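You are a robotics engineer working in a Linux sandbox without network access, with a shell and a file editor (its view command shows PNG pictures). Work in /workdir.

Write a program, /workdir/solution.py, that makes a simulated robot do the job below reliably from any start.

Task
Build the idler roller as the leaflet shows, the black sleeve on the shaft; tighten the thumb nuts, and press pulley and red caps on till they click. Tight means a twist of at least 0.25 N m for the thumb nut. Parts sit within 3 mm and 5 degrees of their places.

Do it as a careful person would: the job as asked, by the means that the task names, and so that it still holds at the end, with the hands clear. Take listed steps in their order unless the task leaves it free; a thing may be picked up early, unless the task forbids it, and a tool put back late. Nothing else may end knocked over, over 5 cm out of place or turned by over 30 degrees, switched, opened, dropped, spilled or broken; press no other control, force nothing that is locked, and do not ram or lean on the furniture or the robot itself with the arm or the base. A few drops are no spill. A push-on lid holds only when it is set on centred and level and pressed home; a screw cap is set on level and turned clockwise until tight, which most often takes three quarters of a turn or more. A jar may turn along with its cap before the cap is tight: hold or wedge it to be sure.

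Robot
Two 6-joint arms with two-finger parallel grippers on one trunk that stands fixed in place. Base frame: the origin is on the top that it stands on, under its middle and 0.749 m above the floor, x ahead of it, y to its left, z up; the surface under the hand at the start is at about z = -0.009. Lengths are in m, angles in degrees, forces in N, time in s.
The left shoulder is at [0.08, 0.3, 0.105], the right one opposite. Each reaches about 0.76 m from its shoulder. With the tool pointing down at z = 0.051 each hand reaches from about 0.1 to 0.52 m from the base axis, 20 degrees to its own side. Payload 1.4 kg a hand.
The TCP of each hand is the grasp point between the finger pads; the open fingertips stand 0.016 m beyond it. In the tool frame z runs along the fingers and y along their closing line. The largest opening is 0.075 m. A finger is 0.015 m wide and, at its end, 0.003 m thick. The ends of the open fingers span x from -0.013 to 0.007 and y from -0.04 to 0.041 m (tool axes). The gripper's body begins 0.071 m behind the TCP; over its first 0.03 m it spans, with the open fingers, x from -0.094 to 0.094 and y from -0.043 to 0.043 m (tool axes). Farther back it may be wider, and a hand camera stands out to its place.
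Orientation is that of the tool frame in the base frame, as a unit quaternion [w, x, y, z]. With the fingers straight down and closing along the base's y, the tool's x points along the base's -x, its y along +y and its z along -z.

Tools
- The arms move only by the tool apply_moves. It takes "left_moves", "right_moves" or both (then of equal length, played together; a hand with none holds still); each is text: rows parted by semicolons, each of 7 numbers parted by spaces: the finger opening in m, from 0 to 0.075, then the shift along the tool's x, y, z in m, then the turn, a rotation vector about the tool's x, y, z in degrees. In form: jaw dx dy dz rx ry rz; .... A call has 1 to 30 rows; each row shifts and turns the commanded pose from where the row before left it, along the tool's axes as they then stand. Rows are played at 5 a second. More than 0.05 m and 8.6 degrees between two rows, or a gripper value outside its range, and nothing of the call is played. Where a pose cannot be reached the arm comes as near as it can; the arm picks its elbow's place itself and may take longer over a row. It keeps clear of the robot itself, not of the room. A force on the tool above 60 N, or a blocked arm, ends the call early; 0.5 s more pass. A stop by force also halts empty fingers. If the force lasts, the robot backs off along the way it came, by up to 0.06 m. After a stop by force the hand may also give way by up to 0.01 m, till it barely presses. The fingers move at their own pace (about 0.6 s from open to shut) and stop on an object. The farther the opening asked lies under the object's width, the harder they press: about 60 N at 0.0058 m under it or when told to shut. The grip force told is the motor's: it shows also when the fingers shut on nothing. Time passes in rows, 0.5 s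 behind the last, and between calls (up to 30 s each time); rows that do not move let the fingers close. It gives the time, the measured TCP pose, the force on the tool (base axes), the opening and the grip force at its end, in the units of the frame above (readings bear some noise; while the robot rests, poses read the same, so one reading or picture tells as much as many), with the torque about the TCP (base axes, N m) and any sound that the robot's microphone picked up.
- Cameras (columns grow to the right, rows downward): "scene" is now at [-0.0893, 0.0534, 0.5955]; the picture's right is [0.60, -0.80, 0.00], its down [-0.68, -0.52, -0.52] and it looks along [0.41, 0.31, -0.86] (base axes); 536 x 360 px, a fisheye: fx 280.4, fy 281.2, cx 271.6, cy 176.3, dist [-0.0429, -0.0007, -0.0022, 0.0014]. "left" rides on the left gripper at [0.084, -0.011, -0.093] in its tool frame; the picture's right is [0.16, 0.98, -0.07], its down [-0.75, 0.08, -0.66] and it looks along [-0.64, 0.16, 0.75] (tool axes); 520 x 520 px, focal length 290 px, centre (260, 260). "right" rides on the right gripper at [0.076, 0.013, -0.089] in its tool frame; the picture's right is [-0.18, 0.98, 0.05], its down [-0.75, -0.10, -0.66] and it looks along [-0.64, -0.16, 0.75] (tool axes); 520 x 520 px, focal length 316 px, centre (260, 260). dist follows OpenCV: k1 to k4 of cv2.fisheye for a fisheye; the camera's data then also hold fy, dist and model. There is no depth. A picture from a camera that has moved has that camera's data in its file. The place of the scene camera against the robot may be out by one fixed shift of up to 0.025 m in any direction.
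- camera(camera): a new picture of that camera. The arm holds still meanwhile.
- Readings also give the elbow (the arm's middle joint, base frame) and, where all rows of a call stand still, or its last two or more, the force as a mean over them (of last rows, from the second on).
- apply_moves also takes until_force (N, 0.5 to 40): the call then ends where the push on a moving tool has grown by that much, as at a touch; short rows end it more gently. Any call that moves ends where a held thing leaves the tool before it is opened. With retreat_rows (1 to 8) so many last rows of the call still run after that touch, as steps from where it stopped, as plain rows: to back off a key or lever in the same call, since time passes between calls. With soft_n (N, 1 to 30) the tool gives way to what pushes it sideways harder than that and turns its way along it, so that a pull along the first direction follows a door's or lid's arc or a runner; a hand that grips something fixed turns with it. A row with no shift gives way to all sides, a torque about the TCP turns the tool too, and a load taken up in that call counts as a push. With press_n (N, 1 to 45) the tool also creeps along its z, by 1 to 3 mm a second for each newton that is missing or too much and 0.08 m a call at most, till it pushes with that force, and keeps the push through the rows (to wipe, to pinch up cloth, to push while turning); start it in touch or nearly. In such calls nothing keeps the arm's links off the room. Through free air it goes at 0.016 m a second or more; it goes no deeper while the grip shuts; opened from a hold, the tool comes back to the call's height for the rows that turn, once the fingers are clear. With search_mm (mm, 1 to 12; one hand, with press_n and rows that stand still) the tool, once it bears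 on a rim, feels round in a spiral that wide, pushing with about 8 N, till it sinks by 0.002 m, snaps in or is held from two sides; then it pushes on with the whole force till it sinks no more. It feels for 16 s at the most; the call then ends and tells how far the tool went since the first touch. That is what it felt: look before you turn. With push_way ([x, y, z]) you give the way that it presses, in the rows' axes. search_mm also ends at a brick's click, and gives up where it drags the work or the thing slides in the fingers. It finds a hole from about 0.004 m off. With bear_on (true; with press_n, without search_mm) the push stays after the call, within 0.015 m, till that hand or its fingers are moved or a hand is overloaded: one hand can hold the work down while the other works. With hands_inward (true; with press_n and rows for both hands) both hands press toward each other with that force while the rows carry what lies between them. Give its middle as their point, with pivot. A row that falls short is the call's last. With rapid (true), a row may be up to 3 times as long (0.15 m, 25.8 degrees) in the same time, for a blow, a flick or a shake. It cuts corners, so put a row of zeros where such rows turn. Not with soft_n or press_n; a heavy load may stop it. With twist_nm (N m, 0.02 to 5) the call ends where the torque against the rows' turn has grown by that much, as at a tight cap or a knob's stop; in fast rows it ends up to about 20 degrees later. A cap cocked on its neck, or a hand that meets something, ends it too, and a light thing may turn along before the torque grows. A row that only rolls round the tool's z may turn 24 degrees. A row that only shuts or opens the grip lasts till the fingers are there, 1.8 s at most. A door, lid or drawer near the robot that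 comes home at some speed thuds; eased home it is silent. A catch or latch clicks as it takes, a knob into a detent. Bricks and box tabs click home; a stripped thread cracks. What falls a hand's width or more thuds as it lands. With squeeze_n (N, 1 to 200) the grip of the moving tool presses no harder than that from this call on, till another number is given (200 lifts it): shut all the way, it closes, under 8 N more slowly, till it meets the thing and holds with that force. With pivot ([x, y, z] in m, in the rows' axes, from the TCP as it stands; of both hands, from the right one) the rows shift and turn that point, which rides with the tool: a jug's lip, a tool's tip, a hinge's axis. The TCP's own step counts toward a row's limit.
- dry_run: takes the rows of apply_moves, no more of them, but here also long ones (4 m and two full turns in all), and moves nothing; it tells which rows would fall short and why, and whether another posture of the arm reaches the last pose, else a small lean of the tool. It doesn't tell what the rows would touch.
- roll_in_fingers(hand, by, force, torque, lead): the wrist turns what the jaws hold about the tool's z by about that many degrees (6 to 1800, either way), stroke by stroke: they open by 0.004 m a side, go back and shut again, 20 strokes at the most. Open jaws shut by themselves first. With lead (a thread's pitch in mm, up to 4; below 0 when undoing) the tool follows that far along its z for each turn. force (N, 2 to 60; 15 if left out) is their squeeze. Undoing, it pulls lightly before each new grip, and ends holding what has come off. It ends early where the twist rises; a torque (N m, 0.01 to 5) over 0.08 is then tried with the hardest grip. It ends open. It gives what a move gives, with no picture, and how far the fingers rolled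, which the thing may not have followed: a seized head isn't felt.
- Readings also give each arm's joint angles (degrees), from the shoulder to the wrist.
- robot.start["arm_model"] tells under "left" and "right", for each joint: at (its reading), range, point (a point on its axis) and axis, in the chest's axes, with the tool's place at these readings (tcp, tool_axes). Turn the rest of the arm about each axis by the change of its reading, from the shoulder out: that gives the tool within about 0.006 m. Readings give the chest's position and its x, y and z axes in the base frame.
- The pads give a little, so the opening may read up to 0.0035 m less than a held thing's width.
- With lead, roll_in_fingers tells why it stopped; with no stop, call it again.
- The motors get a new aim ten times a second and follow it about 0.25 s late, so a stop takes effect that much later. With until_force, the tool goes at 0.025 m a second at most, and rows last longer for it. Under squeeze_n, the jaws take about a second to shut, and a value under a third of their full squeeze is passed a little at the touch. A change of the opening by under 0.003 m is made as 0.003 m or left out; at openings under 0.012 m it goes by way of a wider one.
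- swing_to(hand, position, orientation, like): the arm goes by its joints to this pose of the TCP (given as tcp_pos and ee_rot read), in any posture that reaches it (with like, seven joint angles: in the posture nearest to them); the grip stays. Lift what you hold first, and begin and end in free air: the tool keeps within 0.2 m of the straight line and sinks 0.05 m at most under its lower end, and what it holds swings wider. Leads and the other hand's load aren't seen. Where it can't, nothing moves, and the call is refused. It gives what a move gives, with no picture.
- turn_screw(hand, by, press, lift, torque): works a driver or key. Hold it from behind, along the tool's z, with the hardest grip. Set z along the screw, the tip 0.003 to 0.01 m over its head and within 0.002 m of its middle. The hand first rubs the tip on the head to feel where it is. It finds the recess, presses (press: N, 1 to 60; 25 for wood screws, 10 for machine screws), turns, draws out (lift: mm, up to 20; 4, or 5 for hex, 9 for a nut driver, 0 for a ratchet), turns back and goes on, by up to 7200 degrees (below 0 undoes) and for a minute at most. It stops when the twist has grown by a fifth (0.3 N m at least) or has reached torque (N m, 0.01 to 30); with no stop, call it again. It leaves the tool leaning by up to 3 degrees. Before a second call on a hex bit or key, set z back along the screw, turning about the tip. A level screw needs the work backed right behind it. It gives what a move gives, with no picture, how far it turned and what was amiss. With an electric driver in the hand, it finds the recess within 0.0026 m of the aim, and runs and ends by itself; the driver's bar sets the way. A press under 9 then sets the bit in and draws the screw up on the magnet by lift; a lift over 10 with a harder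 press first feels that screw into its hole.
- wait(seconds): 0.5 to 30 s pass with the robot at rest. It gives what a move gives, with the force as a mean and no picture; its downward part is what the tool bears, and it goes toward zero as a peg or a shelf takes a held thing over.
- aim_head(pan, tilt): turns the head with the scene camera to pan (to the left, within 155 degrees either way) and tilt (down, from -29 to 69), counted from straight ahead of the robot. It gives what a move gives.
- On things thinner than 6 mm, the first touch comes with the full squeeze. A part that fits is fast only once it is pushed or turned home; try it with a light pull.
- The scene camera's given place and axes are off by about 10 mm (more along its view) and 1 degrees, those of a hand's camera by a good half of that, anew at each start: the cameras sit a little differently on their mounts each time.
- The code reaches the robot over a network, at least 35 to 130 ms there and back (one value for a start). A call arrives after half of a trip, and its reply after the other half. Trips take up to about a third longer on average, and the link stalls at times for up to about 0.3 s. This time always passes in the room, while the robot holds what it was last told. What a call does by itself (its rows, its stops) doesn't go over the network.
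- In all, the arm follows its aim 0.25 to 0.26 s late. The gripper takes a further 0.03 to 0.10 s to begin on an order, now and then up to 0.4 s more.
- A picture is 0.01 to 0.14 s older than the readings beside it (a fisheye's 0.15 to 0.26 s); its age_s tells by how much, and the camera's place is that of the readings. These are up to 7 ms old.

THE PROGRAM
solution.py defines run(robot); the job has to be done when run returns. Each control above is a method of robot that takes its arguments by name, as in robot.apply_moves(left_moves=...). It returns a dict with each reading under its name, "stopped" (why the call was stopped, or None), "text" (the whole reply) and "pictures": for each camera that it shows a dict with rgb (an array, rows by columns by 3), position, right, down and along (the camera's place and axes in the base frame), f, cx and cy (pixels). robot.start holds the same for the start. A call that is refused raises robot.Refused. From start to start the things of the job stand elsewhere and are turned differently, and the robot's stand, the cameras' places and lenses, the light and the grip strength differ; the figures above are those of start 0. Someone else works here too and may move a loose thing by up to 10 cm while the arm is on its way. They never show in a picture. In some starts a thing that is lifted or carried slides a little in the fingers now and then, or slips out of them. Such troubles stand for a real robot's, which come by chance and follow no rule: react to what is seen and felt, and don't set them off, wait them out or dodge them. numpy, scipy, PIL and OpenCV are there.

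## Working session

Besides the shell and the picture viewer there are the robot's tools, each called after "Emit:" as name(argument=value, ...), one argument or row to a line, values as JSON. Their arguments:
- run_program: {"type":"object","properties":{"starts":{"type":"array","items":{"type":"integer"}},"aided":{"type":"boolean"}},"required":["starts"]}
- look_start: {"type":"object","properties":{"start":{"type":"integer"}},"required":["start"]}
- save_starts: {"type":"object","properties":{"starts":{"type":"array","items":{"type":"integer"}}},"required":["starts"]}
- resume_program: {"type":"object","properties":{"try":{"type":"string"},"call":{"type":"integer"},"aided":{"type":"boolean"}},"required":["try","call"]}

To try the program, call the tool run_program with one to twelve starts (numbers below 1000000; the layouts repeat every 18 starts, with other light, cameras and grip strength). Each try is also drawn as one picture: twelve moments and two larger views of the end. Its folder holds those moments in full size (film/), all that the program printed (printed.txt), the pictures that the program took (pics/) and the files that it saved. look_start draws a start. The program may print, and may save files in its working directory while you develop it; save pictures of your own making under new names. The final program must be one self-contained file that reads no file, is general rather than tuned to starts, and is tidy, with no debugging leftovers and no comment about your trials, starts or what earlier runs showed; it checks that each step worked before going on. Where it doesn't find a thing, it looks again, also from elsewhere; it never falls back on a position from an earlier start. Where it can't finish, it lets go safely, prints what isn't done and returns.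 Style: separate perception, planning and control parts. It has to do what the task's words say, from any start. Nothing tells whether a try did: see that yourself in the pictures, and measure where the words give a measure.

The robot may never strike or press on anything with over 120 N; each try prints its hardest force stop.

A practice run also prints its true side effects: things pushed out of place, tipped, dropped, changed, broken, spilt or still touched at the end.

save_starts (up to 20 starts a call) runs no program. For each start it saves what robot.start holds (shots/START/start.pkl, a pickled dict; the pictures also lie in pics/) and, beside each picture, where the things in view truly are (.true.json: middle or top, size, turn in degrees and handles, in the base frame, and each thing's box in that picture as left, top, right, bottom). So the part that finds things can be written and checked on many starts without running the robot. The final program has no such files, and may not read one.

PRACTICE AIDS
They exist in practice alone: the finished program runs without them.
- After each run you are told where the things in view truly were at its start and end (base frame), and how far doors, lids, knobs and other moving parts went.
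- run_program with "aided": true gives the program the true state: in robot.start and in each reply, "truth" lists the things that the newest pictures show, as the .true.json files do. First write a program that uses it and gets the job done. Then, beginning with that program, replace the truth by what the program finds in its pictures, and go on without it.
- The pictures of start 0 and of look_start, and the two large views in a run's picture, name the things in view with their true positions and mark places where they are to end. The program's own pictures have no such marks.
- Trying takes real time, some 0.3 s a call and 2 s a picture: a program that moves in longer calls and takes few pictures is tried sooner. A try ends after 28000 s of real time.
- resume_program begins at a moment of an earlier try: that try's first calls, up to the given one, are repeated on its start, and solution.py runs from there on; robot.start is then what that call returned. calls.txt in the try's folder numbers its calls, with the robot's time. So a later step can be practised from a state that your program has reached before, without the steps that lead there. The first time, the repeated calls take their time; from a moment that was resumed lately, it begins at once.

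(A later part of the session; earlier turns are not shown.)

View /workdir/v/a.png

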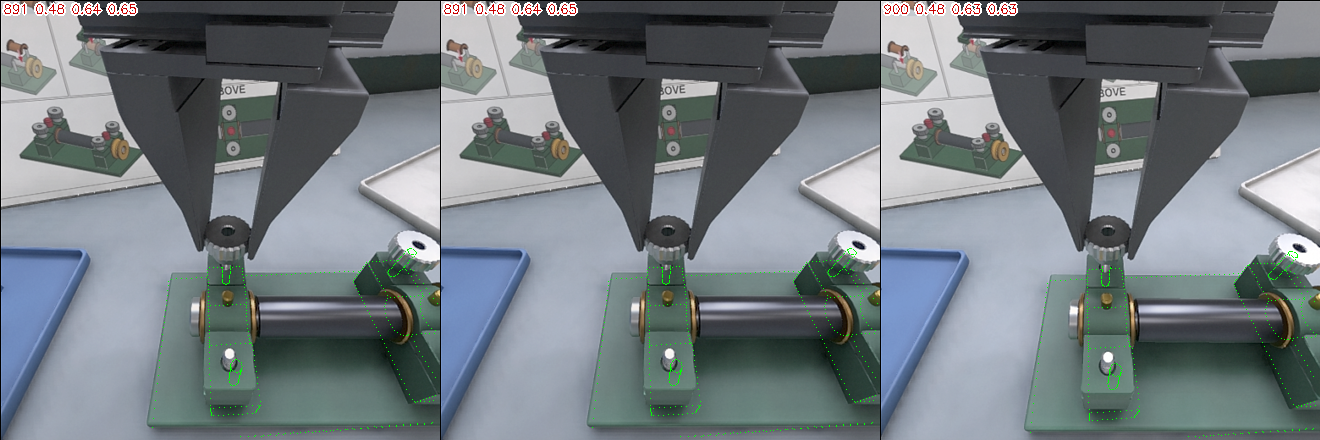

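```bash
cd /workdir && wc -l src/*.py && cat src/j_*.py
```

```text
   174 src/a_geometry.py
   205 src/b_solids.py
   176 src/c_parts.py
   491 src/d_vision.py
   286 src/e_belief.py
   330 src/f_planning.py
   261 src/g_control.py
   293 src/h_scene.py
   275 src/i_handling.py
   392 src/j_job.py
  2883 total
# ======================================================================================
# The job: the steps of the leaflet
# ======================================================================================

ENDS = {"right": 1, "left": -1}
HOLLOW_UP, HOLLOW_DOWN = np.array([-Y, -Z, X]).T, np.array([Y, Z, X]).T
SHAFT_BACK, SHAFT_FORWARD, MOUTH_X = -20.0, 5.5, 77.0   # along the bed
SHELLS_END = PEDESTAL_X + SHELL_HALF
SHAFT_LIFT = 10.0                                       # degrees, for the sleeve to pass over the shell
NUT_TRAVEL, PITCH, NUT_OPENING = 8.5, 0.95, 38.0
TIGHT = 0.32                                            # N m, with a margin for the wrist's friction
RED_CAP_Z = 54.3
LIKE_THEIR_SEATS = (SHELL, SHAFT, CAP)                  # whose empty seats show many of their edges
ATTEMPTS = 8


class Job(Hands):
    """Builds the roller step by step. A step that fails is begun again from how things are then."""

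    def __init__(self, robot):
        super().__init__(robot)
        self.retrying = False

    def steps(self):
        yield "finding the bed and the parts", self.prepare
        for name, end in ENDS.items():
            yield f"the {name} lower shell", functools.partial(self.lay_lower_shell, end)
        yield "the shaft", self.lay_shaft
        yield "the sleeve", self.slide_on_sleeve
        yield "setting on the pulley", self.set_on_pulley
        yield "pressing the pulley home", self.press_pulley
        for name, end in ENDS.items():
            yield f"the {name} upper shell", functools.partial(self.lay_upper_shell, end)
        for name, end in ENDS.items():
            yield f"the {name} bearing cap", functools.partial(self.set_on_cap, end)
        for (name, end), (row, across) in itertools.product(ENDS.items(), (("far", 1), ("near", -1))):
            yield f"the {row} {name} thumb nut", functools.partial(self.screw_on_nut, end, across)
        for name, end in ENDS.items():
            yield f"setting on the {name} red cap", functools.partial(self.set_on_red_cap, end)
            yield f"pressing the {name} red cap home", functools.partial(self.press_red_cap, end)

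    def persist(self, name, step):
        """Whether a step gets done in a few attempts."""
        for attempt in range(ATTEMPTS):
            self.retrying = attempt > 0
            try:
                if self.retrying:
                    self.free_hands()
                if self.retrying and step != self.prepare:
                    self.check_bed()
                step()
                self.planner.conclude(worked=True)
                return True
            except (Trouble, ValueError, LookupError) as trouble:
                print(f"Trouble with {name}: {trouble}.")
                self.planner.conclude(worked=False)
        return False

    def stand_clear(self):
        self.free_hands()
        for arm in self.arms.values():
            self.park(arm)

    def place(self, x, y, z, matrix=np.eye(3)):
        return pose(np.array([x, y, z]) * self.belief.scale, matrix)

    def on_axis(self, x, lift=0.0):
        """A place on the shaft's axis, with its right end lifted by some degrees."""
        place = self.place(x, 0, AXIS_Z - 0.3) @ ALONG_X
        return turned(place, Y * -lift, self.place(-SHELLS_END, 0, AXIS_Z)[:3, 3])

    def along(self, place):
        return place[0, 3] / self.belief.scale

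    def sitting(self, kind, place):
        """The built-in thing of a kind at about this place, if there is one."""
        return next((thing for thing in self.belief.all(kind) if thing.place is not None and gap(thing.place, place)[0] < 25), None)

    def leave(self, arm, thing, place):
        self.release(arm)
        self.lift(arm, 35)
        self.confirm(arm, thing, place)

    def found_at(self, kind, place):
        """The part that a failed attempt has left at this place after all, if there is one."""
        lost = Thing(kind, self.bed.pose @ place)
        thing = next((thing for thing in self.belief.all(kind) if norm(thing.middle - lost.middle) < 10), lost)
        if self.retrying and (thing is not lost or self.missing([kind])):
            with contextlib.suppress(Trouble):
                self.confirm(None, thing, place, DOUBTFUL if kind in LIKE_THEIR_SEATS else LIKELY)
                return thing
        return None

    def lay_lower_shell(self, end):
        seat = self.place(end * PEDESTAL_X, 0, AXIS_Z, HOLLOW_UP)
        if self.found_at(SHELL, seat):
            return
        arm, shell, (*_, seat) = self.fetch(SHELL, way_in(seat, Z * 30))
        self.hover(arm, shell, shifted(seat, Z * 7), 5, (1.3, 1.5, 0.6, 2, 2, 2))
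        if not self.lower(arm, arm.held[shell].pose, seat, 2.5, self.to_and_fro()):
            raise Trouble("the shell does not go into its seat")
        self.leave(arm, shell, seat)

    def to_and_fro(self):
        return [self.bed.pose[:3, 0] * offset for offset in (1, -1, 1.5, -1.5, 2, -2, 2.5, -2.5, 3, -3)]

    def lay_shaft(self):
        seat = self.on_axis(SHAFT_BACK)
        if self.found_at(SHAFT, seat):
            return
        for shaft in self.belief.loose([SHAFT]):
            self.inspect(shaft)
        arm, shaft, (*_, seat) = self.fetch(SHAFT, way_in(seat, Z * 45))
        self.hover(arm, shaft, shifted(seat, Z * 4), 8, (1, 1, 1.5, 1, 1, 10))
        arm.glide(self.bed.pose @ shifted(seat, Z * 2) @ inv(arm.held[shaft].pose), 5)
        if not self.lower(arm, arm.held[shaft].pose, seat, 3, []):
            raise Trouble("the shaft does not go down into the shells")
        self.leave(arm, shaft, seat)

    def camera_outward(self, tools):
        """Rates hand poses by whether the camera looks over the held part at the bed."""
        return np.where(tools[:, :3, 0] @ self.bed.pose[:3, 0] > 0, 0, np.inf)

    def behind_head(self, shaft, force, others=()):
        """Puts the left fingertips behind the shaft's head; returns their pose in the tool frame."""
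        return self.touch(self.arms["left"], shaft, Z * -SHAFT_HALF * self.belief.scale, self.bed.pose[:3, 0], force,
                          opening=0, doubt=(0.1, 0.1, 7), short=8, others=others, final=self.on_axis(SHAFT_FORWARD))

    def advance_shaft(self, shaft, tips):
        """Pushes the shaft forward with the left fingertips."""
        left = self.arms["left"]
        start, goal = self.along(self.place_of(left, tips)), SHAFT_FORWARD - SHAFT_HALF
        for x in np.linspace(start, goal, 2 + int(abs(goal - start) / 7))[1:]:
            left.settle(self.bed.pose @ self.place(x, 0, AXIS_Z), (1, 2, 2, 4, 4, 4), tips, tries=3)
        self.belief.mount(shaft, self.on_axis(SHAFT_FORWARD))

    def thread(self, kind, half, later, wish):
        """Holds a part's bore before the end of the shaft, and pushes the shaft into it from behind.

        Returns the part, its pose in the right tool, the later places and the left fingertips' pose in their tool.
        """
        left, right, shaft = self.arms["left"], self.arms["right"], self.belief.all(SHAFT)[0]
        outside = self.on_axis(SHAFT_FORWARD + SHAFT_HALF + half + 5)
        places = [shifted(self.on_axis(MOUTH_X + half), Z * 45), shifted(outside, Z * 35), outside, self.on_axis(MOUTH_X + half)]
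        _, thing, (_, over, outside, ready, *later) = self.fetch(kind, places + later, ("right",), wish)
        mouth = pose(Z * -half * self.belief.scale * np.sign(ready[0, 2]))
        self.belief.mount(shaft, self.on_axis(self.along(shaft.place)))
        for place in (over, shifted(outside, Z * 3)):
            self.see(right, self.bed, thing)
            right.glide(self.bed.pose @ place @ inv(right.held[thing].pose))
        room = X * (SHAFT_FORWARD - SHAFT_BACK)     # which the left hand gives before the right one comes near
        others = [self.belief.joints("right", self.bed.pose @ shifted(place, room) @ inv(right.held[thing].pose)) for place in later]
        tips = self.behind_head(shaft, LIGHT_PUSH, others)
        jutting = max(0, self.along(shaft.place) + SHAFT_HALF + 5 - MOUTH_X)
        right.glide(self.bed.pose @ shifted(ready, X * (jutting + 2)) @ inv(right.held[thing].pose), 5)
        self.align(right, thing, shifted(ready, X * jutting), (0.6, 0.6, 1.5, 2, 2, 8), mouth)
        self.advance_shaft(shaft, tips)
        carried, way = right.held[thing].pose, self.bed.pose[:3, 0]
        for short in np.arange(0, jutting - 2, 6)[::-1]:
            if not right.settle(self.bed.pose @ shifted(ready, X * short) @ mouth, (1, 1, 2.5, 3, 3, 10), carried @ mouth, tries=3):
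                break

        def entered():
            return self.along(self.place_of(left, tips)) + 2 * SHAFT_HALF - self.along(self.place_of(right, carried @ mouth)) > 6

        pushes = [Push(right, carried @ mouth, -way), Push(left, tips, way)]
        if not self.link.wriggle(pushes, 4, spiral(way), entered):
            self.link.relax(left, right)
            right.glide(shifted(right.tool, way * 15), 4)
            raise Trouble(f"the {kind.name} does not go onto the shaft")
        self.link.relax(left, right)
        right.held = {}
        self.belief.mount(thing, self.place_of(right, carried))
        return thing, carried, later, tips

    def slide_on_sleeve(self):
        """Threads the sleeve on, lifts the shaft's end by it and slides it over the right shell to the middle."""
        left, right = self.arms["left"], self.arms["right"]
        start = MOUTH_X + SLEEVE_HALF - 2
        later = [self.on_axis(start, SHAFT_LIFT), self.on_axis(PEDESTAL_X, SHAFT_LIFT), self.on_axis(0, SHAFT_LIFT), self.on_axis(0)]

        def wish(tools):
            return self.camera_outward(tools) + 40 * (tools[:, :3, 2] @ self.bed.pose[:3, 0] + 0.35)**2

        if self.found_at(SLEEVE, later[-1]):
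            return
        sleeve, carried, (*_, seat), tips = self.thread(SLEEVE, SLEEVE_HALF, later, wish)
        spin = inv(self.on_axis(0)) @ seat

        def go(x, lift):
            tool = self.bed.pose @ self.on_axis(x, lift) @ spin @ inv(carried)
            right.nudge(self.belief.joints("right", tool) - right.joints, free=lift == SHAFT_LIFT)

        right.set_jaws(0, squeeze_n=8)
        go(start, 0)
        right.load = SLEEVE.weight + SHAFT.weight / 2
        for lift in np.linspace(0, SHAFT_LIFT, 5)[1:]:
            go(start, lift)
        for x in np.linspace(start, 22, 11)[1:]:
            go(x, SHAFT_LIFT)
        left.glide(shifted(left.tool, self.bed.pose[:3, 0] * (SHAFT_BACK + 3 - SHAFT_FORWARD)))
        for x, lift in ((14, SHAFT_LIFT), (6, SHAFT_LIFT), (-1, SHAFT_LIFT), (-1, 6), (-1, 3.5)):
            go(x, lift)
        right.load = 0
        self.lower(right, carried, seat, 3, self.to_and_fro())
        self.belief.mount(self.belief.all(SHAFT)[0], self.on_axis(SHAFT_BACK))
        left.glide(shifted(left.tool, Z * 10 - self.bed.pose[:3, 0] * 15))
        self.leave(right, sleeve, seat)

    def set_on_pulley(self):
        left, right, seat = self.arms["left"], self.arms["right"], self.on_axis(MOUTH_X + PULLEY_HALF)
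        if self.found_at(PULLEY, seat):
            return
        self.link.clicked = False
        pulley, carried, (seat,), tips = self.thread(PULLEY, PULLEY_HALF, [seat], self.camera_outward)
        way, short = self.bed.pose[:3, 0], self.place_of(right, carried)[0, 3] - seat[0, 3]
        self.link.ramp({right: Push(right, carried, -way).aim(6, shift=-way * short), left: Push(left, tips, way).aim(6)}, rows=8)
        self.link.relax(left, right)
        self.leave(right, pulley, seat)

    def press_pulley(self):
        """Presses the pulley on with the right fingertips, against the left ones behind the shaft's head."""
        left, right, way = self.arms["left"], self.arms["right"], self.bed.pose[:3, 0]
        shaft, pulley = self.belief.all(SHAFT)[0], self.belief.all(PULLEY)[0]
        self.belief.mount(pulley, self.on_axis(self.along(pulley.place)))
        left_tips = self.behind_head(shaft, HARDEST_PUSH)
        self.advance_shaft(shaft, left_tips)
        right_tips = self.touch(right, pulley, (0, 2, PULLEY_HALF * self.belief.scale), -way, HARDEST_PUSH,
                                opening=20, doubt=(0.1, 0.1, 4))
        if not self.link.clicked:
            self.link.press(25, Push(right, right_tips, -way), Push(left, left_tips, way))
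        right.glide(shifted(right.tool, way * 15 + Z * 10))
        left.glide(shifted(left.tool, -way * 15 + Z * 10))
        for arm in (left, right):
            self.lift(arm, 40)
        self.expect_click(pulley)
        self.belief.mount(pulley, self.on_axis(SHAFT_HALF))

    def expect_click(self, thing):
        if not self.link.clicked:
            raise Trouble(f"the {thing.kind.name} did not click")
        self.link.clicked = False

    def lay_upper_shell(self, end):
        def crosswise(tools):
            return np.where(abs(tools[:, :3, 1] @ self.bed.pose[:3, 0]) < 0.5, 0, np.inf)

        seat = self.place(end * PEDESTAL_X, 0, AXIS_Z, HOLLOW_DOWN)
        if self.found_at(SHELL, seat):
            return
        arm, shell, (*_, seat) = self.fetch(SHELL, way_in(seat, Z * 35), wish=crosswise)
        for offset in (0.8, 2.2, -0.4, -1.6):
            self.hover(arm, shell, shifted(seat, X * offset + Z * 5), 5, (1, 1.5, 0.5, 1.5, 2, 2))
            if self.lower(arm, arm.held[shell].pose, shifted(seat, Z), 1.5, []):
                break
            arm.sink(-7)
        else:
            raise Trouble("the shell does not go down on the shaft")
        arm.settle(self.bed.pose @ shifted(seat, Z * 1.5), (2, 2, 0.7, 3, 3, 4), arm.held[shell].pose, tries=3)
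        self.leave(arm, shell, seat)

    def set_on_cap(self, end):
        seat = self.place(end * PEDESTAL_X, 0, AXIS_Z)
        studs = (STUD_TOP - AXIS_Z) * self.belief.scale
        if self.found_at(CAP, seat):
            return
        arm, cap, (*_, seat) = self.fetch(CAP, way_in(seat, Z * 45))
        self.hover(arm, cap, shifted(seat, Z * (studs - 1)), 5, (0.5, 0.5, 2.5, 2, 2, 0.8))
        carried = arm.held[cap].pose
        if not self.lower(arm, carried, shifted(seat, Z * (studs - 6)), 3, spiral(Z)):
            raise Trouble("the cap does not go onto the studs")
        arm.glide(self.bed.pose @ shifted(seat, Z * 5) @ inv(carried), 4)
        if not self.lower(arm, carried, seat, 2, self.to_and_fro()):
            raise Trouble("the cap does not go down on the shell")
        self.leave(arm, cap, seat)

    def best_stroke(self, seat, nut):
        """The arm, the grasp and the row of turns that suit a nut at this seat: a long stroke, and upright."""
        frames, options = way_in(self.bed.pose @ seat, Z * 15), []
        for tilt, arm in itertools.product((0, 10, -10, 20, -20, 30, -30), self.nearest_arms(frames[0][:3, 3])):
            grasp = NUT.grasps[TILTS.index(tilt)]
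            turns = self.planner.stroke(arm.side, frames, grasp, NUT_OPENING, [nut])
            options.append((min(len(turns), 26) * (1 - abs(tilt) / 100 - 0.2 * bool(tilt)), arm, grasp, turns))
        return max(options, key=lambda option: option[0])[1:]

    def screw_on_nut(self, end, across):
        """Sets a nut on its stud and turns it down, stroke by stroke, till it is tight."""
        def as_for_turning(tools):
            return np.where(tools[:, 2, :3] @ grasp[2, :3] > 0.992, 0, np.inf)

        seat = self.place(end * PEDESTAL_X, across * STUD_Y, AXIS_Z + EAR)
        start = shifted(seat, Z * NUT_TRAVEL * self.belief.scale)
        nut, carried = self.found_at(NUT, (seat + start) / 2), None
        arm, grasp, turns = self.best_stroke(seat, nut)
        if len(turns) < 4:
            raise Trouble("no hand can turn a nut there")
        if nut:
            self.travel(arm, self.bed.pose @ shifted(start, Z * 25) @ turns[len(turns) // 2] @ grasp, NUT_OPENING)
            self.measure(arm, nut, (0.2, 0.2, 3), 0.3)
            arm.glide(self.bed.pose @ start @ turns[len(turns) // 2] @ grasp)
        else:
            _, nut, (*_, start) = self.fetch(NUT, way_in(start, Z * 25), (arm.side,), as_for_turning)
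            self.hover(arm, nut, shifted(start, Z * 4), 4, (0.5, 0.5, 2, 1.5, 1.5, 30))
            if not self.lower(arm, arm.held[nut].pose, start, 1.5, spiral(Z)):
                raise Trouble("the nut does not go onto its stud")
            carried = arm.held.pop(nut).pose
            self.belief.mount(nut, start)

        def spun(some_turns, rise, hold):
            frame = self.bed.pose @ shifted(seat, Z * (nut.place[2, 3] - seat[2, 3] + rise))
            return [self.belief.joints(arm.side, frame @ each @ hold) for each in some_turns]

        def reached():
            return int(np.argmin([gap(arm.tool, self.bed.pose @ seat @ each @ grasp)[1] for each in turns]))

        stiff = 0
        for _ in range(int(np.ceil((NUT_TRAVEL + 4) / PITCH * 45 / (len(turns) - 1)))):
            if carried is not None:
                near_seat = stiff > 0 or nut.place[2, 3] - seat[2, 3] < 2
                twist = self.twist(arm, spun(turns[reached():], -2, inv(carried)), near_seat)
                stiff = 0 if twist < TIGHT / 2 else stiff + (twist > TIGHT)
                self.link.relax(arm)
                arm.set_jaws(NUT_OPENING)
            if stiff >= 2:
                break
            if stiff:
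                arm.renew_aim()
            way_back = spun(turns[reached()::-1], 9, grasp)
            arm.follow(way_back)
            if gap(arm.tool, self.belief.tool(arm.side, way_back[-1]))[0] > 10:
                raise Trouble(f"something is in the {arm.side} hand's way")
            self.belief.mount(nut, shifted(seat, Z * (nut.place[2, 3] - seat[2, 3])) @ turns[0])
            if not (self.measure(arm, nut, (0.2, 0.2, 1), 0.3) or self.measure(arm, nut, (0.4, 0.4, 3), 1, leniency=EXPECTED)):
                raise Trouble("the nut is not seen on its stud")
            arm.settle(nut.pose @ grasp, (1.2, 1.5, 1.5, 2, 2, 10))
            carried = self.grip(arm, nut, grasp, NUT.widths[0])
        arm.set_jaws(NUT_OPENING)
        self.lift(arm, 30)
        if nut.place[2, 3] - seat[2, 3] > 2:
            raise Trouble("the nut does not run down to the cap")
        if stiff < 2:
            raise Trouble("the nut does not get tight")
        self.belief.mount(nut, seat)

    def twist(self, arm, path, near_seat):
        """Turns the hand along a path, or till the nut is tight; returns the greatest twist felt.

        Near the seat it does so a little at a time, and bears down so that the bed stays put.
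        """
        aims, rows = np.array(arm.aims_along(path)) + arm.lead_for(-Z * 10 * near_seat), 3 if near_seat else 15
        greatest = 0
        for first in range(0, len(path), rows):
            arm.play(aims[first:first + rows], path[first:first + rows], rest=0)
            greatest = max(greatest, arm.moment[2])
            if greatest > TIGHT:
                break
        return greatest

    def set_on_red_cap(self, end):
        seat = self.place(end * PEDESTAL_X, 0, RED_CAP_Z)
        cap = self.sitting(CAP, seat)
        if self.found_at(RED_CAP, shifted(seat, Z)):
            return
        arm, red_cap, (*_, seat) = self.fetch(RED_CAP, way_in(seat, Z * 30))
        self.link.clicked = False
        self.measure(arm, cap, (0.5, 0.5, 0.1), (0.1, 0.1, 1))
        seat = shifted(seat, (cap.place[:3, 3] - seat[:3, 3]) * [1, 1, 0])
        self.hover(arm, red_cap, shifted(seat, Z * 5.5), 4, (0.5, 0.5, 2, 2, 2, 30))
        if not self.lower(arm, arm.held[red_cap].pose, seat, 2.5, spiral(Z)):
            raise Trouble("the red cap does not go onto its nipple")
        if not self.link.clicked:
            self.link.press(15, Push(arm, arm.held[red_cap].pose, -Z))
        self.leave(arm, red_cap, shifted(seat, Z))

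    def press_red_cap(self, end):
        red_cap = self.sitting(RED_CAP, self.place(end * PEDESTAL_X, 0, RED_CAP_Z))
        if not self.link.clicked:
            arm = self.nearest_arms(red_cap.middle)[0]
            self.park(self.arms[OPPOSITE[arm.side]])
            tips = self.touch(arm, red_cap, Z * RED_HEIGHT * self.belief.scale, -Z, HARDEST_PUSH, opening=6, doubt=0.5)
            self.link.press(20, Push(arm, tips, -Z))
            self.lift(arm, 30)
        self.expect_click(red_cap)


def run(robot):
    job = Job(robot)
    to_do = list(job.steps())
    while to_do and job.persist(*to_do[0]):
        to_do.pop(0)
    job.persist("standing clear", job.stand_clear)
    print("Not done: " + ", ".join(name for name, _ in to_do) + "." if to_do else "The idler roller is built.")
```

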